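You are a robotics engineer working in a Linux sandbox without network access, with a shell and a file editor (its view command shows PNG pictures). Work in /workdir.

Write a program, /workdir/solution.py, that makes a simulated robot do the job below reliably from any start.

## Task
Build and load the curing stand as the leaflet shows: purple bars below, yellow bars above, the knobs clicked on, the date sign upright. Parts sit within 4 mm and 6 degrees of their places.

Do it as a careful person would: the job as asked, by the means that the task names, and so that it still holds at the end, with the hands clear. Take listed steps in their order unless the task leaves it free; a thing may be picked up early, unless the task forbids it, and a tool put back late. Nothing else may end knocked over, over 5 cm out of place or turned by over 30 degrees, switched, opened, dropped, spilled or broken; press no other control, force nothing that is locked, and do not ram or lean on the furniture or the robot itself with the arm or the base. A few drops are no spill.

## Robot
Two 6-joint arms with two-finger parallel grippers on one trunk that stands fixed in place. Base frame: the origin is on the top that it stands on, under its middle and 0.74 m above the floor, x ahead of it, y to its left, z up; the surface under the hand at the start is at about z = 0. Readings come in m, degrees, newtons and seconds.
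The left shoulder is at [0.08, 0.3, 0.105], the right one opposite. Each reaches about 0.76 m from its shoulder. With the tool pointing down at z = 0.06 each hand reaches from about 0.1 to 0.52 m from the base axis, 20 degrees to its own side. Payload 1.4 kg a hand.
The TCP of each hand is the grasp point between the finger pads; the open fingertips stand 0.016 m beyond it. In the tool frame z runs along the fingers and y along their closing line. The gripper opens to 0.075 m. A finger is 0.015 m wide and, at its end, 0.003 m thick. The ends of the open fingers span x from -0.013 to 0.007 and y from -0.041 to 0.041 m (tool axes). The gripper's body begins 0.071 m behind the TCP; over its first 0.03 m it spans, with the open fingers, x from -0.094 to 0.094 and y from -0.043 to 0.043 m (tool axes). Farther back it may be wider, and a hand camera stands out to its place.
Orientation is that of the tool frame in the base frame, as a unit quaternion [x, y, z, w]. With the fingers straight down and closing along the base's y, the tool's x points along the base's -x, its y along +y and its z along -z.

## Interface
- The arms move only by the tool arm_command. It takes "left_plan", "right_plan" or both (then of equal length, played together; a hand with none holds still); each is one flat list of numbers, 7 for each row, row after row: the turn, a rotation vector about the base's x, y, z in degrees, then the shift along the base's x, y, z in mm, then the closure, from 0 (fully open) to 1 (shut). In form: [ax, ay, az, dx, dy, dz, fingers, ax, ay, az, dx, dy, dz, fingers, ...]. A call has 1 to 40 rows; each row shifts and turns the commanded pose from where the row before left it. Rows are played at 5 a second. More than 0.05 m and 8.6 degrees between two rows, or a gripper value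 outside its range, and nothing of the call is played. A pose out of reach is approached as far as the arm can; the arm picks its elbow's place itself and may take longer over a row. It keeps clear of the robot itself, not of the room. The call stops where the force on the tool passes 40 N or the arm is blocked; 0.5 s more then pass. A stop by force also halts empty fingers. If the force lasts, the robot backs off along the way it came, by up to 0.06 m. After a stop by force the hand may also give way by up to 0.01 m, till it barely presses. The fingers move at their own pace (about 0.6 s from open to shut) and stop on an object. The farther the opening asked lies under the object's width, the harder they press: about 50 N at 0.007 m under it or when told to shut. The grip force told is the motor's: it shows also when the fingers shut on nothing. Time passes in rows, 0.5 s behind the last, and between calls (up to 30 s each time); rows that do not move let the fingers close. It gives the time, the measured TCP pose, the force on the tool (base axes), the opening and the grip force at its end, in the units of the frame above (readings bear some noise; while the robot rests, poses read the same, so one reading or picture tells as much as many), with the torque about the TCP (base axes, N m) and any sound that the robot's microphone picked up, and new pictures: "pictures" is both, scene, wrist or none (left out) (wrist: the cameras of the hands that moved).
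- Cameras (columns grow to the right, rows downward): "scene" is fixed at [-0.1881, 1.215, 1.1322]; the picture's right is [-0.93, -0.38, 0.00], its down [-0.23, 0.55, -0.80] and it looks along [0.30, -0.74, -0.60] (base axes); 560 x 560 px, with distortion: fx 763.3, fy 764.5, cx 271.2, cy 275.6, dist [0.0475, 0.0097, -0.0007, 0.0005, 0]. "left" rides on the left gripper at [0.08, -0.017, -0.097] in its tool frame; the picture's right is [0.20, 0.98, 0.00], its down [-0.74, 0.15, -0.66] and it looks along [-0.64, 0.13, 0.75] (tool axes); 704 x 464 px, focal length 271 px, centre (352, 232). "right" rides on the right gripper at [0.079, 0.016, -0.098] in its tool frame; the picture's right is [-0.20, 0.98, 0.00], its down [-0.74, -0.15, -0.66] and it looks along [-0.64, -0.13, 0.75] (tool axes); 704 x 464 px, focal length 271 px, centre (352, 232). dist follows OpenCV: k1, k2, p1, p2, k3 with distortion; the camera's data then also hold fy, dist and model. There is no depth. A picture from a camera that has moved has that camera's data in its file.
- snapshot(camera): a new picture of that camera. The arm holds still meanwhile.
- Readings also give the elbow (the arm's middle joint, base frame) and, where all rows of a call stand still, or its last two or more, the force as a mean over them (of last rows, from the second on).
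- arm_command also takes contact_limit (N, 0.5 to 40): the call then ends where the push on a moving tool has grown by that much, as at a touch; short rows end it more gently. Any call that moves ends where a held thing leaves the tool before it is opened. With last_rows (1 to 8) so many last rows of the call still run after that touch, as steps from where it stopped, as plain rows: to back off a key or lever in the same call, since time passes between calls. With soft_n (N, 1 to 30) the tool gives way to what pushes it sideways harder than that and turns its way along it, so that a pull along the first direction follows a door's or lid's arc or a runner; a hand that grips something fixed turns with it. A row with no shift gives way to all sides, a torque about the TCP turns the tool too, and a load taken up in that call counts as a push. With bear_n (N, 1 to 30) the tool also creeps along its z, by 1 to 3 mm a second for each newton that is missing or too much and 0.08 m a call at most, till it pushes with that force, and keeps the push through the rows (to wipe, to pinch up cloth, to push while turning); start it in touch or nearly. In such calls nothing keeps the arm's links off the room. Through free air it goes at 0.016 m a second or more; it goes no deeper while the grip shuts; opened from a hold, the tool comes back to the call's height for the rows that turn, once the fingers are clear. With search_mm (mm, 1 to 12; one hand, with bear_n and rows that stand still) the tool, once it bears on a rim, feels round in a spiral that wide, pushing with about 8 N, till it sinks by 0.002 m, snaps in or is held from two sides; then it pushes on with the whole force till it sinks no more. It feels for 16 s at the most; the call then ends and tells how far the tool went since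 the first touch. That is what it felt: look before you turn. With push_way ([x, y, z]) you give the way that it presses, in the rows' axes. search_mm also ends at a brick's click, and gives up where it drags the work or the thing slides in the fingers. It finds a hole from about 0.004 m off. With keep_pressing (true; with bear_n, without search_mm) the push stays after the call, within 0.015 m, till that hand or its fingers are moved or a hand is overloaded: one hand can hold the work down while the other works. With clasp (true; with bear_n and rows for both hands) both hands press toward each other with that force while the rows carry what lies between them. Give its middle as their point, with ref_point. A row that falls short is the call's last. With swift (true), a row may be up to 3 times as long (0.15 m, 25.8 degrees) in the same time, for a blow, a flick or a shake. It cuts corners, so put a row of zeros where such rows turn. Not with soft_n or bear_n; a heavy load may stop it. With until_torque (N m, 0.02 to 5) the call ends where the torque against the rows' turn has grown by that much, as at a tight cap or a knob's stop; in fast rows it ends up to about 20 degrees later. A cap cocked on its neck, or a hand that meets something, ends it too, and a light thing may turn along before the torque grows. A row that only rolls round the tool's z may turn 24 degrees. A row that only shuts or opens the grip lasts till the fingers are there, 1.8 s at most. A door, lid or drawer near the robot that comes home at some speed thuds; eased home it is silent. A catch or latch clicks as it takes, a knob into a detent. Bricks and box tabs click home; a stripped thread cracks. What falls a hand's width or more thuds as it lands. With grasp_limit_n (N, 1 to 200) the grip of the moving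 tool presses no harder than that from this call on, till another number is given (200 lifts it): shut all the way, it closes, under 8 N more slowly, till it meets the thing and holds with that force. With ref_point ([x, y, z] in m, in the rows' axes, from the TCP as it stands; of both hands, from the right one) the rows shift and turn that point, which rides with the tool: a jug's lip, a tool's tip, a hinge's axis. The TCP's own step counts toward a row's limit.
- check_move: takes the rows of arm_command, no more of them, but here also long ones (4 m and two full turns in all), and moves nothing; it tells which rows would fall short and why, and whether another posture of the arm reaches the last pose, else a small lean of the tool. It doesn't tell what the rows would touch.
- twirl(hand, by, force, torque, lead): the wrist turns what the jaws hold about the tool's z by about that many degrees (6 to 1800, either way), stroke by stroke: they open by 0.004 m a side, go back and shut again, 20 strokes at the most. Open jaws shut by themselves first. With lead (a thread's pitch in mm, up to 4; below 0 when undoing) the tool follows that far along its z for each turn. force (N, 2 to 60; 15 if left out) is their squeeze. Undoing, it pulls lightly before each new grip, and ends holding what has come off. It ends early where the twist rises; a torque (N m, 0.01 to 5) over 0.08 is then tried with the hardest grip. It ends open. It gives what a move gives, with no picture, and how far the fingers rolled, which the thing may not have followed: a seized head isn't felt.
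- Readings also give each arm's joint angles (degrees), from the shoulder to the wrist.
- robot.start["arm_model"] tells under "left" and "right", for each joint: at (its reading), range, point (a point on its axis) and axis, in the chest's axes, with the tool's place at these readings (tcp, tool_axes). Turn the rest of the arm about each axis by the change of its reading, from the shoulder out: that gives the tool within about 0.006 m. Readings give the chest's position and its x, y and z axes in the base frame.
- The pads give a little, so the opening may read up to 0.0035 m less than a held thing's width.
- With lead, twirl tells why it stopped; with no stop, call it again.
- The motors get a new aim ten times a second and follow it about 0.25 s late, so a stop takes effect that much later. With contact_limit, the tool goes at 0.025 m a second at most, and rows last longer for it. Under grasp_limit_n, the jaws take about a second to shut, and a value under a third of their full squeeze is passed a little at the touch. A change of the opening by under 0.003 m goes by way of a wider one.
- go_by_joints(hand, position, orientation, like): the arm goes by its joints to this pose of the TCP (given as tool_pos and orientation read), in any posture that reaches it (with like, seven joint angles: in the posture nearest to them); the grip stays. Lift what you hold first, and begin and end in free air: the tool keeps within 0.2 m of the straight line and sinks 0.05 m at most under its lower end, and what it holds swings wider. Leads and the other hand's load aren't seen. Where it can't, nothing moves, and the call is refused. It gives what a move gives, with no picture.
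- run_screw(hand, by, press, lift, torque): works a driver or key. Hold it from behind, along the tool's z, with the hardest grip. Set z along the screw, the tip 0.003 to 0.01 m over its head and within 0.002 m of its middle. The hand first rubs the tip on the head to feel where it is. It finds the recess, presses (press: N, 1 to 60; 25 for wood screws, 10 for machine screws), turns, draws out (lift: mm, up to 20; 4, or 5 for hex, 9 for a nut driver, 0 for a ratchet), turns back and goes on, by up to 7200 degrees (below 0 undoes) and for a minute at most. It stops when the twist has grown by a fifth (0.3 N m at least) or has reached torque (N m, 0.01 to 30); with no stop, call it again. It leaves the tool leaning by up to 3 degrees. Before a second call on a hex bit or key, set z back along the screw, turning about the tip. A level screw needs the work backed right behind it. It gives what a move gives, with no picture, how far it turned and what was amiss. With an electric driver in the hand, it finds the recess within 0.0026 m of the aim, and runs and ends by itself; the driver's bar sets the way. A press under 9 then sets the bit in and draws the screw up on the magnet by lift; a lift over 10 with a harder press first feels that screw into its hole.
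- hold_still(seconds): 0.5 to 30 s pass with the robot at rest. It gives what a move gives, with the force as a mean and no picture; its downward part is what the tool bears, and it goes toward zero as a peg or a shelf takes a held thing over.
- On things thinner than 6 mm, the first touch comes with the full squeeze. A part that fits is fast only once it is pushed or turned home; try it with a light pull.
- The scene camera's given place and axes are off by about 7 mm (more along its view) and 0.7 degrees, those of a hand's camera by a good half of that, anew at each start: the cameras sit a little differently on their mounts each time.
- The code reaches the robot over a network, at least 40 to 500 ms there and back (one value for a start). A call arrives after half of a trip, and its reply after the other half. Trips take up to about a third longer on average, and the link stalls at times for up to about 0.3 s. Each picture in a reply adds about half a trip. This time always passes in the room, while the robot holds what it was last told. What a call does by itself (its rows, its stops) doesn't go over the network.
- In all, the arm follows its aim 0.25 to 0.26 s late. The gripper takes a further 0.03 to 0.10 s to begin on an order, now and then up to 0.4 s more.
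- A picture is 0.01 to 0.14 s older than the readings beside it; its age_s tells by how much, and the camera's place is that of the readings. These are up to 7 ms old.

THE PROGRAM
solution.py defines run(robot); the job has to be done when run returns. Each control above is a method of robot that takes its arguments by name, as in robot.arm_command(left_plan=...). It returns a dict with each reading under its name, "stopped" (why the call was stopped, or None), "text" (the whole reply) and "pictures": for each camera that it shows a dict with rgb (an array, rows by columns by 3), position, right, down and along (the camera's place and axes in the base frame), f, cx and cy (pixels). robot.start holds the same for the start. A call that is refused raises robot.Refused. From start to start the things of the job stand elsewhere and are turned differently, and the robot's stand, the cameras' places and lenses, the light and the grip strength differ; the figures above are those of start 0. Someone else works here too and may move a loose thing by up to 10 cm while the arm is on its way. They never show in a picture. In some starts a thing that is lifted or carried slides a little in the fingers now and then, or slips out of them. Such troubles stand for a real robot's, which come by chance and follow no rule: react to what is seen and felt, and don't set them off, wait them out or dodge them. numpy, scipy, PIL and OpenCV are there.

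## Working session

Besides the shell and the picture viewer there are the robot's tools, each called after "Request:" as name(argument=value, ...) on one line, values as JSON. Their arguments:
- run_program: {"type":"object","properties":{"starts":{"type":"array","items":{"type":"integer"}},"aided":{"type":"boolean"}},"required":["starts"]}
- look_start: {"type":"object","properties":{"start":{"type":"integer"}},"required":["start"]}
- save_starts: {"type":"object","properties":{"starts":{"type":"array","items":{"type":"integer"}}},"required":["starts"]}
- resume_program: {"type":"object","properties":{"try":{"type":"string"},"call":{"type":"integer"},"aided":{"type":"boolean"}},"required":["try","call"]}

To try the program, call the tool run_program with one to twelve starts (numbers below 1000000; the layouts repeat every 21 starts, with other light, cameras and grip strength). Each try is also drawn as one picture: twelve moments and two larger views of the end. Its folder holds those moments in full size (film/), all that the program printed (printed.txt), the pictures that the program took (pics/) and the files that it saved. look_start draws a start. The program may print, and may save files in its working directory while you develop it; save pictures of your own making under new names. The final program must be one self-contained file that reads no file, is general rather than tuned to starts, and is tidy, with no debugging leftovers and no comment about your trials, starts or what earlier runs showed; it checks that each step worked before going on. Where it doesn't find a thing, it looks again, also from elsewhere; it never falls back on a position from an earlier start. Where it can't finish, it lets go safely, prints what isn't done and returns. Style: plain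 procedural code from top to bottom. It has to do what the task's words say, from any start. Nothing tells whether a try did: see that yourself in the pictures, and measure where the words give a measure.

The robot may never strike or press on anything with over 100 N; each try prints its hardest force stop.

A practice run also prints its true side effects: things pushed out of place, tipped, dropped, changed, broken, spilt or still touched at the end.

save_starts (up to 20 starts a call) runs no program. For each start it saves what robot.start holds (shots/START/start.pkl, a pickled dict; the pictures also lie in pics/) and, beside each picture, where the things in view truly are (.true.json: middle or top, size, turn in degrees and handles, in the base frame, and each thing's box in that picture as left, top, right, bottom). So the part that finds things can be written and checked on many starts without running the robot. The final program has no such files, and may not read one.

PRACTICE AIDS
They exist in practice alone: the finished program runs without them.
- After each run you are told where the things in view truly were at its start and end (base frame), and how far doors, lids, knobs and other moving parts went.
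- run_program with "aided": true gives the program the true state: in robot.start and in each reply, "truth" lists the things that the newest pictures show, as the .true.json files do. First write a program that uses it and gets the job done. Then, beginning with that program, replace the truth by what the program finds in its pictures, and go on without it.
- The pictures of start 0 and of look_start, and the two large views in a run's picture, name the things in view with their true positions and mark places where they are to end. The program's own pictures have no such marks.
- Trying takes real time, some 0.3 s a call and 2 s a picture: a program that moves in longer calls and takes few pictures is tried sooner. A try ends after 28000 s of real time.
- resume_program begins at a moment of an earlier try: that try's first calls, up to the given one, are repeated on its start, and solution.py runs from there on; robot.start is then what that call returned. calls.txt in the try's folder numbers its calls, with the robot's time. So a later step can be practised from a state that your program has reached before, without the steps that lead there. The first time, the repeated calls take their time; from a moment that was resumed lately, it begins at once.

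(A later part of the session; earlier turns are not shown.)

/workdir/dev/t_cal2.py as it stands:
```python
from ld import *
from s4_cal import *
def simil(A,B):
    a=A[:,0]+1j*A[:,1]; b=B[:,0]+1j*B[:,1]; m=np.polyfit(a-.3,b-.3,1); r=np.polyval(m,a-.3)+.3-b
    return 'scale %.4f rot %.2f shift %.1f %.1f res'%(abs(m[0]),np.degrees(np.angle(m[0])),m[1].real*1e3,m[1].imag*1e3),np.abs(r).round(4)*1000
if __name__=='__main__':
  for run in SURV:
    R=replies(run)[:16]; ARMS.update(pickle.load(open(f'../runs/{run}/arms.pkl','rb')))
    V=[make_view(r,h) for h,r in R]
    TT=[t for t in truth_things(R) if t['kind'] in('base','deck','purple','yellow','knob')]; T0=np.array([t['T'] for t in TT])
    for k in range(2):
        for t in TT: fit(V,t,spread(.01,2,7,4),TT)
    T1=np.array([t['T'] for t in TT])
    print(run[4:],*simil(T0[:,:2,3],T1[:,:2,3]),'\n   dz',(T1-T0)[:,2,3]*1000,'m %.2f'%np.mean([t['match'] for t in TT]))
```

```bash
cd /workdir; ls; wc -l src/* dev/*.py; cat src/s1_arm.py
```

```text
dev
pics
runs
shots
solution.py
src
start0
tmp
  149 src/s1_arm.py
   95 src/s2_shapes.py
  215 src/s3_see.py
  128 src/s4_cal.py
   37 dev/armfit.py
   25 dev/c.py
   22 dev/col.py
   11 dev/data.py
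  112 dev/e.py
   51 dev/fing.py
   15 dev/fric.py
   79 dev/geo.py
   65 dev/joint.py
   67 dev/k.py
   28 dev/kin.py
   45 dev/ld.py
   22 dev/mont.py
   10 dev/pj.py
   40 dev/plan_survey.py
   39 dev/ref.py
   26 dev/rough.py
   70 dev/sfm.py
   18 dev/summ.py
   18 dev/t1.py
   16 dev/t_cal.py
   14 dev/t_cal2.py
   14 dev/t_cal3.py
   19 dev/t_cal4.py
   12 dev/t_mount.py
   10 dev/t_ov.py
   10 dev/t_pairs.py
    9 dev/t_small.py
   35 dev/x1.py
   57 dev/x2.py
   61 dev/x3.py
   57 dev/x4.py
 1701 total
"""Builds and loads the soap curing stand with two arms and their hand cameras.

The program calibrates both arms on a survey of the table, finds the parts by colour and by
their edges, and then follows the leaflet: purple bars, posts, deck, knobs, yellow bars, sign.
Lengths are in m (the drawings of the parts in mm), angles in degrees, poses are 4 x 4 matrices.
"""
import cv2
import numpy as np
from scipy.spatial import ConvexHull
from scipy.spatial.transform import Rotation

# ---------------------------------------------------------------- poses

X, Y, Z = 0, 1, 2
RANDOM = np.random.default_rng(0)


def turn(axis, degrees):
    angle = np.radians(degrees)
    T = np.zeros(np.shape(angle) + (4, 4)) + np.eye(4)
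    i, j = (axis + 1) % 3, (axis + 2) % 3
    T[..., i, i] = T[..., j, j] = np.cos(angle)
    T[..., j, i], T[..., i, j] = np.sin(angle), -np.sin(angle)
    return T


def shift(x, y, z):
    T = np.zeros(np.broadcast(x, y, z).shape + (4, 4)) + np.eye(4)
    T[..., 0, 3], T[..., 1, 3], T[..., 2, 3] = x, y, z
    return T


def inv(T):
    return np.linalg.inv(T)


def apply(T, points):
    return points @ np.swapaxes(T[..., :3, :3], -1, -2) + T[..., None, :3, 3]


def unit(v):
    return v / np.maximum(np.linalg.norm(v, axis=-1, keepdims=True), 1e-12)


def moved(T, step):
    """T turned about its own origin by step[:3] (radians, base axes) and shifted by step[3:]."""
    out = shift(*(T[:3, 3] + step[3:]))
    out[:3, :3] = Rotation.from_rotvec(step[:3]).as_matrix() @ T[:3, :3]
    return out


def step_between(A, B):
    return np.r_[Rotation.from_matrix(B[:3, :3] @ A[:3, :3].T).as_rotvec(), B[:3, 3] - A[:3, 3]]


def spread(tilt, yaw, across, height):
    """Standard deviations of a step, from degrees and mm."""
    return np.r_[np.radians([tilt, tilt, yaw]), np.array([across, across, height]) / 1000]


# ---------------------------------------------------------------- the arms

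SIDE = {"left": 1.0, "right": -1.0}
SENSE = {"left": np.array([-1.0, 1, 1, 1, 1, 1]), "right": np.array([1.0, 1, 1, 1, -1, -1])}
ZERO = np.array([0.0, 0, 90, 90, 90, 0])
LOW = np.array([-148.0, -88, 2, -88, 2, -118])
HIGH = np.array([173.0, 118, 175, 88, 178, 118])
DOWN = turn(Y, 180)
FLANGE = shift(-0.044, 0, -0.1663) @ DOWN
GIVE = np.array([0, 0.045, 0.12, 0.35, 1.0, 0])  # degrees that a joint bends for each N m
FOOT = {hand: shift(0.06, 0.3 * side, 0) for hand, side in SIDE.items()}
# The true foot and the joint offsets come from the calibration; mount, command and reading are added later.
ARMS = {hand: dict(foot=FOOT[hand] @ turn(Y, -1), offsets=np.zeros(6)) for hand in SIDE}


def arm_frames(hand, q, told=False):
    """Shoulder, elbow, forearm's end, wrist and tool for joint angles q: the true ones, or as the robot tells them."""
    a = (np.asarray(q, float) - ZERO) * SENSE[hand]
    shoulder = (FOOT[hand] if told else ARMS[hand]["foot"]) @ turn(Z, a[..., 0]) @ shift(0.02, 0, 0.105)
    elbow = shoulder @ turn(Y, a[..., 1]) @ shift(0, 0, 0.264)
    forearm = elbow @ turn(Y, a[..., 2]) @ shift(0.245, 0, 0.06)
    wrist = forearm @ turn(Y, a[..., 3]) @ shift(0, 0, -0.074)
    return shoulder, elbow, forearm, wrist, wrist @ turn(X, a[..., 4]) @ turn(Z, a[..., 5]) @ FLANGE


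def tool_of(hand, q, told=False):
    return arm_frames(hand, q, told)[-1]


def joints_of(hand, T, told=False):
    """Joint angles for tool poses T; NaN where they are out of reach."""
    wrist = inv(FOOT[hand] if told else ARMS[hand]["foot"]) @ T @ inv(FLANGE)
    w = wrist[..., :3, 3] - [0, 0, 0.105]
    swing = np.arctan2(w[..., 1], w[..., 0])
    M = turn(Z, -np.degrees(swing)) @ wrist
    pitch = np.arctan2(M[..., 0, 2], M[..., 2, 2])
    u = np.hypot(w[..., 0], w[..., 1]) - 0.02 + 0.074 * np.sin(pitch)
    v = w[..., 2] + 0.074 * np.cos(pitch)
    upper, lower = 0.264, np.hypot(0.245, 0.06)
    cosine = (u * u + v * v - upper**2 - lower**2) / (2 * upper * lower)
    bend = np.arccos(np.where(np.abs(cosine) <= 1, cosine, np.nan))
    lift = np.arctan2(u, v) - np.arctan2(lower * np.sin(bend), upper + lower * np.cos(bend))
    fold = bend - np.arctan2(0.245, 0.06)
    sway, roll = -np.arcsin(np.clip(M[..., 1, 2], -1, 1)), np.arctan2(M[..., 1, 0], M[..., 1, 1])
    return np.degrees(np.stack([swing, lift, fold, pitch - lift - fold, sway, roll], -1)) * SENSE[hand] + ZERO


def sag(hand, q):
    """How far the joints bend under the arm's own weight; the readings do not show it."""
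    frames = arm_frames(hand, q)
    points = [F[..., :3, 3] for F in frames[:4]] + [(frames[4] @ [-0.03, 0, -0.11, 1])[..., :3]]
    masses = [0.7, 1.2, 0.95, 0.4, 0.9]
    torque = np.zeros(np.shape(q))
    for k in range(4):
        axis = frames[k][..., :3, X if k == 3 else Y]
        lever = sum(m * (p - points[k]) for m, p in zip(masses[k + 1:], points[k + 1:]))
        torque[..., k + 1] = -9.81 * np.cross(axis, lever)[..., Z]
    return GIVE * torque * SENSE[hand]


def true_joints(hand, read):
    return read + ARMS[hand]["offsets"] + sag(hand, read)


def read_joints(hand, true):
    rough = true - ARMS[hand]["offsets"]
    return rough - sag(hand, rough)


def room(hand, q):
    """Degrees left to the nearest joint limit, for true joint angles q."""
    read = read_joints(hand, q)
    return np.nan_to_num(np.minimum(read - LOW, HIGH - read).min(-1), nan=-99.0)


def told_tool(reply, hand):
    T = shift(*reply[hand + "_tool_pos"])
    T[:3, :3] = Rotation.from_quat(reply[hand + "_orientation"]).as_matrix()
    return T


def told_camera(picture):
    C = shift(*picture["position"])
    C[:3, :3] = Rotation.from_matrix(np.c_[picture["right"], picture["down"], picture["along"]]).as_matrix()
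    return C


def told_joints(reply, hand):
    return joints_of(hand, told_tool(reply, hand), told=True)
```

```bash
cd /workdir; cat src/s2_shapes.py; cat src/s3_see.py
```

```text
from s1_arm import *


# ---------------------------------------------------------------- shapes

def box(x0, x1, y0, y1, z0, z1):
    return np.array([[x, y, z] for x in (x0, x1) for y in (y0, y1) for z in (z0, z1)], float)


def lathe(*profile, sides=20):
    """Corners of a round solid about z, from pairs of radius and height."""
    angles = np.arange(sides) * 2 * np.pi / sides
    return np.array([[r * np.cos(a), r * np.sin(a), z] for r, z in profile for a in angles])


def make_shape(solids, holes=(), gap=2.5):
    """Faces, bounding boxes and points along the edges of convex solids with round holes."""
    planes, edges = [], []
    for k, corners in enumerate(solids):
        hull = ConvexHull(corners)
        planes.append(np.unique(hull.equations.round(6), axis=0) * [1, 1, 1, 0.001])
        for f, triangle in enumerate(hull.simplices):
            for m, g in enumerate(hull.neighbors[f]):
                normals = hull.equations[[f, g], :3]
                if f < g and normals[0] @ normals[1] < 0.9995:
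                    a, b = corners[np.delete(triangle, m)]
                    count = max(1, int(np.linalg.norm(b - a) / gap))
                    for t in (np.arange(count) + 0.5) / count:
                        edges.append(np.r_[(a + t * (b - a)) / 1000, unit(b - a), normals.ravel(), k])
    edges = np.array(edges)
    for k, faces in enumerate(planes):
        heights = edges[:, :3] @ faces[:, :3].T + faces[:, 3]
        parallel = np.maximum(edges[:, 6:9] @ faces[:, :3].T, edges[:, 9:12] @ faces[:, :3].T) > 0.999
        flush = (heights.max(1) < 1e-5) & (parallel & (heights > -1e-5)).any(1)
        edges = edges[(edges[:, 12] == k) | ~(flush | (heights.max(1) < -1e-5))]
    for x, y, z, r in holes:
        rim = [np.r_[([x, y, z] + r * p) / 1000, -p[1], p[0], 0, 0, 0, 1, 0, 0, 1, -1] for p in lathe((1, 0))]
        edges = np.vstack([edges, rim])
    low, high = np.array([[c.min(0), c.max(0)] for c in solids]).transpose(1, 0, 2) / 1000
    return dict(solids=[c / 1000 for c in solids], planes=planes, middles=(low + high) / 2, halves=(high - low) / 2,
                points=edges[:, :3], tangents=edges[:, 3:6], normals=edges[:, 6:12].reshape(-1, 2, 3),
                sharp=((edges[:, 6:9] * edges[:, 9:12]).sum(1) < 0.8) | (edges[:, 12] < 0))


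def finger_solids(side, apart=0.0):
    cuts = [box(back, 7, side * (apart + inner), side * (apart + outer), z, z)[::2] for z, back, inner, outer in
            ((13.2, -2.6, -1.0, 1.8), (6, -11.4, -0.8, 3.1), (-13, -28, 0, 6.5), (-50, -58, 1.6, 22), (-62, -62, 2, 23.5))]
    return [np.vstack(pair) for pair in zip(cuts, cuts[1:])]


def jaw_outline(apart):
    """Both fingers, with only the edges that stand out against the room."""
    shape = make_shape(finger_solids(1, apart) + finger_solids(-1, apart), gap=1.5)
    points = shape["points"] * 1000
    use = (points[:, Z] > -45) & ((apart > 0) | ((points[:, X] > 6) & (np.abs(points[:, Y]) > 1.7)))
    return dict(shape, sharp=np.zeros(use.sum(), bool), **{key: shape[key][use] for key in ("points", "tangents", "normals")})


def frame_solids(feet, floor):
    """A slatted frame, long along x, with four pockets whose floor lies at that height."""
    solids, top = [], floor + 6
    for s in (1, -1):
        solids += [box(s * 108, s * 136, -55, 55, feet, floor), box(-108, 108, s * 28, s * 52, feet, floor),
                   box(-108, 108, s * 46.6, s * 52, floor, top)]
        for a, b in ((-100, -86.2), (-57.8, -38.2), (-9.8, 9.8), (38.2, 57.8), (86.2, 100)):
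            solids.append(np.vstack([box(a, b, s * 28, s * 46.6, floor, top - 3), box(a + 3, b - 3, s * 28, s * 46.6, top, top)]))
    return solids


def slot_solids(y):
    """The walls of a slot for the sign, with its middle at y."""
    return [box(-33.5, 33.5, y - 7, y - 3, 7.5, 26), box(-33.5, 33.5, y + 3, y + 7, 7.5, 26),
            box(-33.5, -31, y - 3, y + 3, 7.5, 26), box(31, 33.5, y - 3, y + 3, 7.5, 26)]


CORNERS = [(122, 41), (-122, 41), (122, -41), (-122, -41)]
BAR = make_shape([box(-44.1, 44.1, -12.2, 12.2, -29.6, 29.6)])
SHAPES = {
    "finger": make_shape(finger_solids(1) + [box(-90, 7, -33, 24, -71, -62)]),
    "thumb": make_shape(finger_solids(-1) + [box(-90, 7, -24, 33, -71, -62)]),
    "jaws": jaw_outline(37.5),
    "shut jaws": jaw_outline(0),
    "palm": make_shape([box(-94, 7, -43, 43, -101, -70)]),
    "base": make_shape(frame_solids(4.3, 20) + slot_solids(-76) + [box(-40, 40, -84, -52, 0.5, 7.5)],
                       [(x, y, 20, 6.2) for x, y in CORNERS]),
    "deck": make_shape(frame_solids(0.5, 12), [(x, y, 12, 5.7) for x, y in CORNERS]),
    "purple": BAR,
    "yellow": BAR,
    "post": make_shape([lathe((10, 16), (10, 102)), lathe((5, 102), (5, 122), (3, 126)), lathe((4, 0), (6, 3), (6, 16))]),
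    "knob": make_shape([lathe((11.5, 0), (11.5, 11), (10.6, 15.4), (8.1, 19.1), (4.4, 21.6), (0.5, 22.5))]),
    "sign": make_shape([box(-30, 30, -2, 2, 0, 45)]),
    "holder": make_shape(slot_solids(0) + [box(-39.5, 39.5, -16, 16, 0, 8)]),
    "rack": make_shape([box(-95, 95, -20, 20, 0, 22)]),
}
MATERIAL = {"purple": "purple", "knob": "red", "sign": "dark"}
from s2_shapes import *


# ---------------------------------------------------------------- pictures and edge fits

def ramp(x, start, end):
    return np.clip((x - start) / (end - start), 0, 1)


def project(view, points):
    c = (points - view["C"][:3, 3]) @ view["C"][:3, :3]
    return c[..., :2] / np.maximum(c[..., 2:], 1e-3) * view["f"] + view["centre"]


def in_frame(view, uv, border=0):
    return ((uv >= border) & (uv <= np.array(view["open"].shape[::-1]) - 1 - border)).all(-1)


def rays(view, uv):
    return unit(np.concatenate([(uv - view["centre"]) / view["f"], np.ones(uv.shape[:-1] + (1,))], -1)) @ view["C"][:3, :3].T


def silhouette(view, things, grow=0):
    mask = np.zeros(view["open"].shape, np.uint8)
    for thing in things:
        for corners in SHAPES[thing["kind"]]["solids"]:
            points = apply(thing["T"], corners)
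            if ((points - view["C"][:3, 3]) @ view["C"][:3, 2]).min() > 0.005:
                cv2.fillConvexPoly(mask, cv2.convexHull(project(view, points).round().astype(np.int32)), 1)
    return cv2.dilate(mask, np.ones((2 * grow + 1,) * 2, np.uint8)) > 0


def hand_parts(view):
    half = view["width"] / 2
    return [dict(kind=kind, T=view["tool"] @ shift(0, y, 0)) for kind, y in (("finger", half), ("thumb", -half), ("palm", 0))]


def place_view(view):
    """Works out where the hand and its camera were, by the present calibration."""
    view["tool"] = tool_of(view["hand"], true_joints(view["hand"], view["read"]))
    view["C"] = view["tool"] @ ARMS[view["hand"]]["mount"]


def make_view(reply, hand):
    """A hand's picture with the table's tint taken out, and how like each material its pixels are."""
    picture = reply["pictures"][hand]
    image = cv2.GaussianBlur(picture["rgb"].astype(np.float32), (0, 0), 0.6)
    view = dict(hand=hand, read=told_joints(reply, hand), width=reply[hand + "_gripper_width"],
                f=picture["f"], centre=np.array([picture["cx"], picture["cy"]]) - 0.5, open=image[..., 0] >= 0)
    place_view(view)
    view["open"] = ~silhouette(view, hand_parts(view), 7)
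    way = rays(view, np.dstack(np.meshgrid(np.arange(image.shape[1]), np.arange(image.shape[0]))))
    ground = view["C"][:2, 3] + way[..., :2] * view["C"][2, 3] / np.maximum(-way[..., 2:], 1e-3)
    soft = cv2.GaussianBlur(image, (0, 0), 0.7)
    log = np.log(soft + 8)
    warmth, green = log[..., 0] - log[..., 2], log[..., 1] - (log[..., 0] + log[..., 2]) / 2
    grey = view["open"] & (np.abs(warmth - 0.1) < 0.35) & (np.abs(green) < 0.07) & (soft[..., 1] > 35) & (soft.max(2) < 235)
    table = grey & (np.abs(ground - [0.27, 0.05]) < [0.27, 0.65]).all(-1)
    table = table if table.sum() > 500 else grey
    tint, level = np.ones(3, np.float32), 120.0
    if table.any():
        table &= warmth <= np.percentile(warmth[table], 60)
        tint, level = np.median(soft[table] / soft[table][:, 1:2], axis=0), float(np.median(soft[table][:, 1]))
    R, G, B = cv2.split(soft / tint)
    chroma, hue = (R - B) / (0.5 * level + 0.5 * R), (G - B) / np.maximum(R - B, 4)
    warm = ramp(chroma, 0.14, 0.30) * ramp(hue, 0.30, 0.42)
    purple = ramp((np.minimum(R, 0.7 * B + 0.3 * R) - G) / (R + 25), 0.01, 0.045) * ramp(chroma, 0.55, 0.4)
    red = ramp(chroma, 0.2, 0.45) * ramp(hue, 0.33, 0.22) * ramp((R - G) / (R + 10), 0.25, 0.4)
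    plain = 1 - np.maximum(np.maximum(warm, purple), ramp(np.abs(chroma), 0.14, 0.30))
    view["image"] = image / tint
    view["like"] = dict(warm=warm, purple=purple, red=red, yellow=warm * ramp(hue, 0.64, 0.74),
                        dark=plain * ramp(G / level, 0.75, 0.45),
                        table=plain * ramp(G / level, 1.55, 1.35) * ramp(G / level, 0.25, 0.4))
    return view


def hidden(eye, points, thing, grow):
    """Which of the points lie behind the thing, grown by so much, as seen from the eye."""
    shape, back = SHAPES[thing["kind"]], inv(thing["T"])
    eye = back[:3, :3] @ eye + back[:3, 3]
    sight = apply(back, points) - eye
    toward = shape["middles"] - eye
    near = (toward**2).sum(1) - (unit(sight) @ toward.T) ** 2 < (np.linalg.norm(shape["halves"], axis=1) + 0.003) ** 2
    out = np.zeros(len(points), bool)
    for k in np.nonzero(near.any(0))[0]:
        faces, i = shape["planes"][k], np.nonzero(near[:, k] & ~out)[0]
        rate = sight[i] @ faces[:, :3].T
        t = (grow - faces[:, :3] @ eye - faces[:, 3]) / np.where(np.abs(rate) < 1e-12, 1e-12, rate)
        out[i] = np.where(rate < 0, t, 0).max(1) < np.where(rate >= 0, t, 1).min(1)
    return out


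def seen_edges(view, thing, others):
    """The thing's edge points in the picture, their outward normals, and how a step shifts them."""
    shape, T, C = SHAPES[thing["kind"]], thing["T"], view["C"]
    facing = np.einsum("nkj,nj->nk", shape["normals"], (inv(T) @ C[:, 3])[:3] - shape["points"]) > 0
    i = np.nonzero((facing[:, 0] != facing[:, 1]) | (shape["sharp"] & facing[:, 0]))[0]
    points = apply(T, shape["points"][i])
    ok = in_frame(view, project(view, points), 4) & ((points - C[:3, 3]) @ C[:3, 2] > 0.02)
    ok[ok] = ~hidden(C[:3, 3], points[ok], thing, -0.0002)
    for other in others:
        if other is not thing and ok.any():
            ok[ok] = ~hidden(C[:3, 3], points[ok], other, 0.0008)
    i, points = i[ok], points[ok]
    uv = project(view, points)
    along = unit(project(view, points + 1e-4 * shape["tangents"][i] @ T[:3, :3].T) - uv)
    normal = along[:, ::-1] * [-1, 1]
    outward = project(view, points + 1e-4 * shape["normals"][i].sum(1) @ T[:3, :3].T) - uv
    normal *= np.where((outward * normal).sum(1) < 0, -1, 1)[:, None]
    c = (points - C[:3, 3]) @ C[:3, :3]
    slide = np.c_[normal, -(normal * c[:, :2]).sum(1) / c[:, 2]] * (view["f"] / c[:, 2:]) @ C[:3, :3].T
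    return dict(index=i, uv=uv, normal=normal, outline=facing[i, 0] != facing[i, 1],
                J=np.c_[np.cross(points - T[:3, 3], slide), slide])


def across(image, edges, reach):
    """The image's values along each edge point's normal, in steps of half a pixel."""
    steps = np.arange(-reach - 1, reach + 1.1, 0.5)[:, None]
    normal, total = edges["normal"][:, None], 0
    for aside in (-1, 0, 1):
        xy = (edges["uv"][:, None] + steps * normal + aside * normal[..., ::-1] * [-1, 1]).astype(np.float32)
        total = total + cv2.remap(image, xy, None, cv2.INTER_CUBIC, borderMode=cv2.BORDER_REPLICATE) / 3
    return total


def edge_strength(view, edges, reach):
    colours = across(view["image"], edges, reach)
    return np.linalg.norm(colours[:, 2:] - colours[:, :-2], axis=2)[:, 1:-1]


def edge_offsets(view, edges, sigma):
    """How far along its normal the nearest strong edge lies from each point, and its weight."""
    reach = int(2.5 * sigma + 2)
    G = edge_strength(view, edges, reach)
    steps = np.arange(-reach + 0.5, reach, 0.5)
    peaks = (G[:, 1:-1] >= G[:, :-2]) & (G[:, 1:-1] > G[:, 2:])
    score = peaks * np.sqrt(G[:, 1:-1]) * np.exp(-0.5 * (steps / sigma) ** 2)
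    n, j = np.arange(len(G)), score.argmax(1)
    before, top, after = G[n, j], G[n, j + 1], G[n, j + 2]
    offset = steps[j] + peaks[n, j] * 0.25 * (before - after) / np.minimum(before - 2 * top + after, -1e-6)
    return offset, peaks[n, j] * ramp(top, 2, 14) / (1 + (offset / (0.6 * sigma)) ** 2) ** 2


def likeness(view, kind):
    return view["like"][MATERIAL.get(kind, "warm")]


def edges_in(views, thing, others):
    for view in views:
        if thing["kind"] == "jaws":
            edges = seen_edges(view, thing if view["width"] > 0.07 else dict(thing, kind="shut jaws"), [])
        else:
            edges = seen_edges(view, thing, list(others) + hand_parts(view))
        if len(edges["uv"]) >= 5:
            yield view, edges


def search_pose(views, thing, sigma, others):
    """Tries many poses round the thing's and keeps the one whose edges lie best on the pictures'."""
    tables, J = [], []
    for view, edges in edges_in(views, thing, others):
        strength = edge_strength(view, edges, 30)
        table = strength / (strength + 15) * np.where(edges["outline"], 1.0, 0.5)[:, None]
        if thing["kind"] != "jaws":
            like = across(likeness(view, thing["kind"]), edges, 30)
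            table += 0.7 * (like[:, :-4] - like[:, 4:]) * edges["outline"][:, None]
        tables.append(table.astype(np.float32))
        J.append(edges["J"] * sigma)
    if not tables:
        return
    some = slice(None, None, 1 + sum(map(len, J)) // 700)
    table, J = np.vstack(tables)[some], np.vstack(J)[some]
    best, size = np.zeros((1, 6)), np.sqrt((J**2).sum(1).mean())
    for scale in (1.3, 0.6, 0.3, 0.15, 0.07):
        blurred = cv2.GaussianBlur(table, (0, 1), max(1.0, 0.4 * scale * size))
        tries = np.vstack([best, best[RANDOM.integers(len(best), size=500)] + scale * RANDOM.normal(size=(500, 6))])
        columns = np.clip(np.rint(2 * tries @ J.T + 60), 0, 120).astype(int)
        score = 120 * blurred[np.arange(len(J)), columns].mean(1) - 0.5 * (tries**2).sum(1)
        best = tries[np.argsort(-score)[:5]]
    thing["T"] = moved(thing["T"], best[0] * sigma)


def edge_terms(view, edges, sigma):
    """Normal equations for the step that brings the edges onto the picture's."""
    offset, weight = edge_offsets(view, edges, sigma)
    weight = weight * min(1, 150 / len(weight)) / (0.6 * sigma) ** 2
    return edges["J"].T @ (edges["J"] * weight[:, None]), edges["J"].T @ (weight * offset)


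def agreement(views, thing, others):
    """How well the pictures bear out the thing's outline and colour (0 to 1), and how much of it they show."""
    marks = [np.zeros(0)]
    for view, edges in edges_in(views, thing, others):
        mark = ramp(edge_offsets(view, edges, 2.2)[1], 0.05, 0.4)
        if thing["kind"] != "jaws":
            mark = mark * ramp(across(likeness(view, thing["kind"]), edges, 3)[:, :6].max(1), 0.05, 0.4)
        marks.append(mark[edges["outline"]])
    marks = np.concatenate(marks)
    return marks.sum() / (len(marks) + 2), len(marks)


def fit(views, thing, sigma, others=(), search=True):
    """Moves the thing, by about sigma at most, onto its edges in the views; gives the agreement."""
    first = thing["T"]
    if search:
        search_pose(views, thing, sigma, others)
    for width in (2.0, 1.5, 1.0, 0.8):
        H, g = np.diag(1 / sigma**2), step_between(thing["T"], first) / sigma**2
        for view, edges in edges_in(views, thing, others):
            terms = edge_terms(view, edges, width)
            H, g = H + terms[0], g + terms[1]
        thing["T"] = moved(thing["T"], np.linalg.solve(H, g))
    thing["doubt"] = np.sqrt(np.diag(np.linalg.inv(H)))
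    thing["match"], thing["shown"] = agreement(views, thing, others)
    return thing["match"]
```

```bash
cd /workdir; cat src/s4_cal.py; cat dev/ld.py; cat dev/t_cal4.py; cat dev/x4.py
```

```text
from s3_see import *


# ---------------------------------------------------------------- calibration

# For each arm: six joint offsets, a step of its camera and a step of its foot.
CALIBRATION_SIGMA = np.tile(np.r_[0.8, 0.45, 0.6, 2.5, 2.5, 2.5, spread(0.15, 0.15, 0.5, 0.5), spread(0.2, 0.01, 7, 2.5)], 2)
CALIBRATION = np.zeros(36)
PLAY = spread(0.12, 0.12, 0.5, 0.5)


def calibrate_mount(hand, views):
    """Finds the camera's true place on the hand from the outline of the open and shut fingers."""
    views = [dict(view, C=np.eye(4)) for view in views if view["hand"] == hand and not 0.002 < view["width"] < 0.07]
    tries = [dict(kind="jaws", T=inv(ARMS[hand]["mount"])) for _ in range(2)]
    best = max(tries, key=lambda jaws: fit(views, jaws, spread(0.2, 0.2, 3, 4.5)))
    fit(views, best, spread(0.2, 0.2, 2, 2), search=False)
    ARMS[hand]["mount"] = inv(best["T"])
    return best["match"]


def carried_to(lever):
    """What a body's step does at a point that lies so far from its origin."""
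    J = np.eye(6)
    J[3:, :3] = np.cross(np.eye(3), lever).T
    return J


def camera_jacobian(view):
    """How the view's camera moves with the calibration values."""
    hand, J = view["hand"], np.zeros((6, 36))
    k = 18 * list(SIDE).index(hand)
    nudged = tool_of(hand, true_joints(hand, view["read"]) + 0.01 * np.eye(6)) @ ARMS[hand]["mount"]
    J[:, k:k + 6] = np.array([step_between(view["C"], C) for C in nudged]).T / 0.01
    J[:3, k + 6:k + 9] = J[3:, k + 9:k + 12] = view["tool"][:3, :3]
    J[:, k + 12:k + 18] = carried_to(view["C"][:3, 3] - ARMS[hand]["foot"][:3, 3])
    return J


def adjust_arms(step, views):
    CALIBRATION[:] += step
    for hand, values in zip(SIDE, step.reshape(2, 18)):
        arm = ARMS[hand]
        arm.update(offsets=arm["offsets"] + values[:6], mount=moved(arm["mount"], values[6:12]), foot=moved(arm["foot"], values[12:]))
    for view in views:
        place_view(view)


def calibration_prior():
    return np.diag(CALIBRATION_SIGMA**-2), -CALIBRATION / CALIBRATION_SIGMA**2


def find_features(view):
    grey = np.clip(view["image"].mean(2), 0, 255).astype(np.uint8)
    sift = cv2.SIFT_create(2000, contrastThreshold=0.012, enable_precise_upscale=True)
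    keys, codes = sift.detectAndCompute(grey, view["open"].astype(np.uint8))
    if len(keys) < 2:
        return np.zeros((2, 2)), np.zeros((2, 128), np.float32)
    return np.array([key.pt for key in keys]), np.sqrt(codes / codes.sum(1, keepdims=True))


def match_features(views, features, band):
    """Pairs of views with the pixels that show the same spots; the sight lines may miss by band radians."""
    pairs = []
    for i, j in zip(*np.triu_indices(len(views), 1)):
        (a, b), (uv_a, codes_a), (uv_b, codes_b) = (views[i], views[j]), features[i], features[j]
        ray_a, ray_b, line = rays(a, uv_a), rays(b, uv_b), unit(b["C"][:3, 3] - a["C"][:3, 3])
        near = np.abs(unit(np.cross(line, ray_a)) @ ray_b.T) < band
        near &= np.arccos(ray_b @ line) > np.arccos(ray_a @ line)[:, None] - band
        unlike = np.where(near, 1 - codes_a @ codes_b.T, 1.0)
        two, nearest = np.partition(unlike, 1, axis=1)[:, :2], unlike.argmin(1)
        clear = (two[:, 0] < np.minimum(0.6 * two[:, 1], 0.13)) & (unlike.argmin(0)[nearest] == np.arange(len(nearest)))
        if clear.sum() >= 10:
            uv_a, uv_b = uv_a[clear], uv_b[nearest[clear]]
            flat = [(uv - view["centre"]) / view["f"] for uv, view in ((uv_a, a), (uv_b, b))]
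            good = cv2.findEssentialMat(*flat, np.eye(3), cv2.USAC_ACCURATE, 0.999, 1 / a["f"])[1]
            if good is not None and good.sum() >= 10:
                pairs.append((a, b, uv_a[good.ravel() > 0], uv_b[good.ravel() > 0]))
    return pairs


def feature_terms(pairs, sigma):
    """Normal equations for the calibration step that makes the sight lines to the same spots meet."""
    H, g = np.zeros((36, 36)), np.zeros(36)
    for a, b, uv_a, uv_b in pairs:
        ray_a, ray_b, line = rays(a, uv_a), rays(b, uv_b), b["C"][:3, 3] - a["C"][:3, 3]
        side_a, side_b, normal = np.cross(ray_b, line), np.cross(line, ray_a), np.cross(ray_a, ray_b)
        size = np.sqrt((side_a**2).sum(1) + (side_b**2).sum(1)) + 1e-9
        miss = normal @ line / size
        J = np.c_[np.cross(ray_a, side_a), -normal] @ camera_jacobian(a) + np.c_[np.cross(ray_b, side_b), normal] @ camera_jacobian(b)
        J = J / size[:, None]
        weight = min(1, 30 / len(miss)) / (1 + (miss / sigma) ** 2) ** 2 / (0.5 * sigma) ** 2
        H, g = H + J.T @ (J * weight[:, None]), g - J.T @ (weight * miss)
    return H, g


def calibrate_by_features(views):
    features = [find_features(view) for view in views]
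    for band, sigmas in ((0.18, (6, 4, 3, 2, 1.5, 1, 1, 0.7, 0.7)), (0.04, (1, 1, 0.7, 0.7, 0.5, 0.5, 0.4, 0.4))):
        pairs = match_features(views, features, band)
        for sigma in np.radians(sigmas):
            (H0, g0), (H, g) = calibration_prior(), feature_terms(pairs, sigma)
            adjust_arms(np.linalg.solve(H0 + H, g0 + g), views)
    return pairs


def calibrate_by_things(views, things, pairs):
    """Refines the calibration and the places of things on the table together, on their edges."""
    size = 36 + 3 * len(things)
    for width in (3.5, 3.0, 2.5, 2.0, 1.5, 1.2, 1.0):
        H, g = np.diag(np.r_[np.zeros(36), np.tile([0.05, 0.005, 0.005], len(things)) ** -2.0]), np.zeros(size)
        for terms in (calibration_prior(), feature_terms(pairs, np.radians(0.8))):
            H[:36, :36], g[:36] = H[:36, :36] + terms[0], g[:36] + terms[1]
        for view in views:
            camera = np.c_[camera_jacobian(view), np.zeros((6, size - 36)), np.eye(6)]
            A, b = np.diag(np.r_[np.zeros(size), PLAY**-2]), np.zeros(size + 6)
            for k, thing in enumerate(things):
                for _, edges in edges_in([view], thing, things):
                    J = -carried_to(thing["T"][:3, 3] - view["C"][:3, 3]) @ camera
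                    J[2:5, 36 + 3 * k:39 + 3 * k] += np.eye(3)
                    terms = edge_terms(view, edges, width)
                    A, b = A + J.T @ terms[0] @ J, b + J.T @ terms[1]
            play = A[:size, size:] @ np.linalg.inv(A[size:, size:])
            H, g = H + A[:size, :size] - play @ A[size:, :size], g + b[:size] - play @ b[size:]
        step = np.linalg.solve(H, g)
        adjust_arms(step[:36], views)
        for thing, values in zip(things, step[36:].reshape(-1, 3)):
            thing["T"] = moved(thing["T"], np.r_[0, 0, values, 0])
import sys,pickle,glob; sys.path.insert(0,'/workdir/src')
import numpy as np
np.set_printoptions(precision=2,suppress=True,linewidth=200)
def replies(run):
    return [(h,r) for h,T,r,prev in pickle.load(open(f'/workdir/runs/{run}/log.pkl','rb')) if h in r.get('pictures',{})]
SURV=['006_start2']+sorted(f.split('/')[-1] for f in glob.glob('/workdir/runs/007_*') if glob.glob(f+'/log.pkl'))
import cv2
def init(R):
    import s1_arm as a, s4_cal as c
    c.CALIBRATION[:]=0
    for hand in a.SIDE:
        r=[r for h,r in R if h==hand][0]
        a.ARMS[hand]=dict(foot=a.FOOT[hand]@a.turn(1,-1),offsets=np.zeros(6),mount=a.inv(a.told_tool(r,hand))@a.told_camera(r['pictures'][hand]))
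def draw(v,things,others=None,scale=2,crop=None,extra=()):
    import s3_see as s
    im=cv2.resize(np.clip(v['image'],0,255).astype(np.uint8)[:,:,::-1],None,fx=scale,fy=scale,interpolation=cv2.INTER_CUBIC); U=[]
    for t in things:
        uv=s.seen_edges(v,t,others if others is not None else list(things)+s.hand_parts(v))['uv']; U.append(uv)
        for p in uv: cv2.circle(im,tuple((((p+.5)*scale-.5)*16).astype(int)),10,(255,0,0) if t['kind'] not in('purple',) else (0,255,0),-1,cv2.LINE_AA,4)
    if crop=='auto':
        a=np.vstack(U); crop=np.r_[np.maximum(a.min(0)-14,0),a.max(0)+14] if len(a) else [0,0,50,50]
    if crop is not None:
        c=(np.array(crop)*scale).astype(int); im=im[c[1]:c[3],c[0]:c[2]]
    return im
def show(ims,cols=2,scale=1):
    from mont import mont
    mont(ims,'/workdir/tmp/m.png',cols,scale)
KIND={'curing stand base':'base','slatted deck':'deck','corner post':'post','new lavender soap bar':'purple','new calendula soap bar':'yellow','date sign':'sign','post knob':'knob'}
def truth_things(R):
    import s1_arm as a
    out={}
    for h,r in R:
        for t in r.get('truth') or []:
            k=KIND[t['name']]; c=t['centre']
            z={'purple':.03,'yellow':.03,'post':.006,'sign':.008}.get(k,0)
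            out[(k,round(c[0],2),round(c[1],2))]=dict(kind=k,T=a.shift(c[0],c[1],z)@a.turn(2,t['yaw'])@a.shift(0,0.0145*(k=='base'),0))
    return list(out.values())

def save_cal(run,extra=None):
    import s1_arm as a
    pickle.dump((dict(a.ARMS),None,extra),open(f'/workdir/runs/{run}/cal.pkl','wb'))
def load_cal(run):
    import s1_arm as a
    arms,T,extra=pickle.load(open(f'/workdir/runs/{run}/cal.pkl','rb')); a.ARMS.update(arms)
    return extra
from ld import *
from s4_cal import *
from t_cal2 import simil
Ms=pickle.load(open('../tmp/mounts2.pkl','rb'))
for run in SURV:
    R=replies(run)[:16]; init(R)
    for h in SIDE: ARMS[h]['mount']=Ms[run,h]
    V=[make_view(r,h) for h,r in R]; P=calibrate_by_features(V)
    AL=truth_things(R); TT=[t for t in AL if t['kind'] in('base','deck','purple','yellow')]; T0=np.array([t['T'] for t in TT])
    for k in range(2):
        for t in TT: fit(V,t,spread(.01,2,7,.01),TT)
    m0=np.mean([t['match'] for t in TT]); calibrate_by_things(V,TT,P)
    for t in TT: fit(V,t,spread(.01,2,4,.01),TT)
    calibrate_by_things(V,TT,P); T1=np.array([t['T'] for t in TT])
    m=np.polyfit(T0[:,0,3]+1j*T0[:,1,3],T1[:,0,3]+1j*T1[:,1,3],1); W=shift(m[1].real,m[1].imag,0)@turn(Z,np.degrees(np.angle(m[0])))
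    for t in AL:
        if not any(t is u for u in TT): t['T']=W@t['T']
    save_cal(run,AL)
    print(run[4:],*[ARMS[h]['offsets'] for h in SIDE],'\n   ',*[np.r_[np.degrees(CALIBRATION[k:k+2]),CALIBRATION[k+3:k+6]*1e3].round(1) for k in(12,30)],*simil(T0[:,:2,3],T1[:,:2,3]),'m %.2f %.2f'%(m0,np.mean([agreement(V,t,TT)[0] for t in TT])))

import pickle, time
np.set_printoptions(precision=2,suppress=True,linewidth=200)
SURVEY=[[-19,-26,81,80,120,-73],[-27,-7,105,74,132,-101],[-98,-20,86,73,84,97],[-88,-13,110,77,56,104],[-18,-10,97,77,55,104],[12,-2,100,78,57,94],[45,-15,97,76,90,0],[55,-12,100,76,118,-95]]
HOME=[-20,-22,90,80,90,0]
def path(hand, A, B, step=0.04, turn=7.5):
    qa, qb = ik(hand, A), ik(hand, B)
    n = 1
    while True:
        Ts = [A] + [fk(hand, qa + (qb - qa) * k / n) for k in range(1, n)] + [B]
        if all(np.linalg.norm(r[:3]) < turn and np.linalg.norm(r[3:6]) < step * 1000 for r in rows_of(Ts,0)): return Ts
        n += 1
def rows_of(Ts,grip): return [list(Rot.from_matrix(b[:3, :3] @ a[:3, :3].T).as_rotvec(degrees=True)) + list((b[:3, 3] - a[:3, 3]) * 1000) + [grip] for a, b in zip(Ts, Ts[1:])]
def run(robot):
    t0=time.time()
    cmd = {h: read_pose(robot.start, h) for h in SIDE}
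    log=[]; small=[]
    truth=robot.start['truth']
    def go(hand, T, grip=0.0, pic=True, still=2):
        rows = rows_of(path(hand, cmd[hand], T),grip) + [[0,0,0,0,0,0,grip]]*still
        for i in range(0,len(rows),40):
            r = robot.arm_command(**{hand + "_plan": [float(x) for row in rows[i:i+40] for x in row]}, pictures="wrist" if pic and i+40>=len(rows) else "none")
        prev=cmd[hand]; cmd[hand] = T
        if r['stopped']: print(r['stopped'])
        log.append((hand,T,r,prev))
        return r
    for h in SIDE:
        p=cmd[h][:3,3].copy(); az=np.degrees(np.arctan2(p[1]-.3*SIDE[h],p[0]-.06))
        for z,lean in ((0.15,6),(0.18,13),(0.21,20)):
            T=cmd[h].copy(); T[2,3]=z; T[:3,:3]=rz(np.radians(az))@ry(-np.radians(lean))@rz(-np.radians(az))@DOWN
            go(h,T,pic=False,still=0)
        go(h,fk(h,HOME),pic=False)
    for h in SIDE:
        for k,q in enumerate(SURVEY): go(h,fk(h,q),0.0 if k in (0,6) else 1.0)
        go(h,fk(h,HOME),0.0,pic=False)

    pickle.dump(log,open('log.pkl','wb'))
    rng=np.random.default_rng(int(abs(robot.start['right_tool_pos'][0])*1e4+abs(robot.start['left_tool_pos'][0])*1e5))
    out=[]
    def play(h,qs,**kw):
        Ts=[cmd[h]]+[fk(h,q) for q in qs]; cmd[h]=Ts[-1]
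        r=robot.arm_command(**{h+'_plan':[float(x) for row in rows_of(Ts,0.5) for x in row]},**kw)
        return ik(h,read_pose(r,h))
    for h in SIDE:
      for trial in range(1):
        az=-SIDE[h]*rng.uniform(0,50); r=rng.uniform(.25,.36)
        T=tool([.06+r*np.cos(np.radians(az)),.3*SIDE[h]+r*np.sin(np.radians(az)),0.2],az,24,rng.uniform(-40,40))
        q0=ik(h,T); go(h,T,0.5,pic=False)
        u=np.array([1,-1,1,1,1,1.])
        modes=dict(A=[1.5,1.5,0,0],A2=[2.5,2.5,1.5,.75,0,0],B=[1.6,-1.4,1.2,-1.05,.9,-.8,.7,-.6,.5,-.4,.3,-.2,.1,0],
                   C=list(np.repeat([1.3,-1.1,.9,-.75,.6,-.45,.3,-.15,0],2)),D=[.9,-.9,.9,-.9,.8,-.8,.7,-.7,.6,-.6,.5,-.5,.4,-.4,.3,-.3,0])
        for m,seq in modes.items():
            for rep in range(5):
                q=q0+rng.normal(0,.25,6)
                out.append((m,h,q,play(h,[q+a*u for a in seq])-q))
        go(h,fk(h,HOME),pic=False)
    pickle.dump(out,open('fine.pkl','wb'))
```

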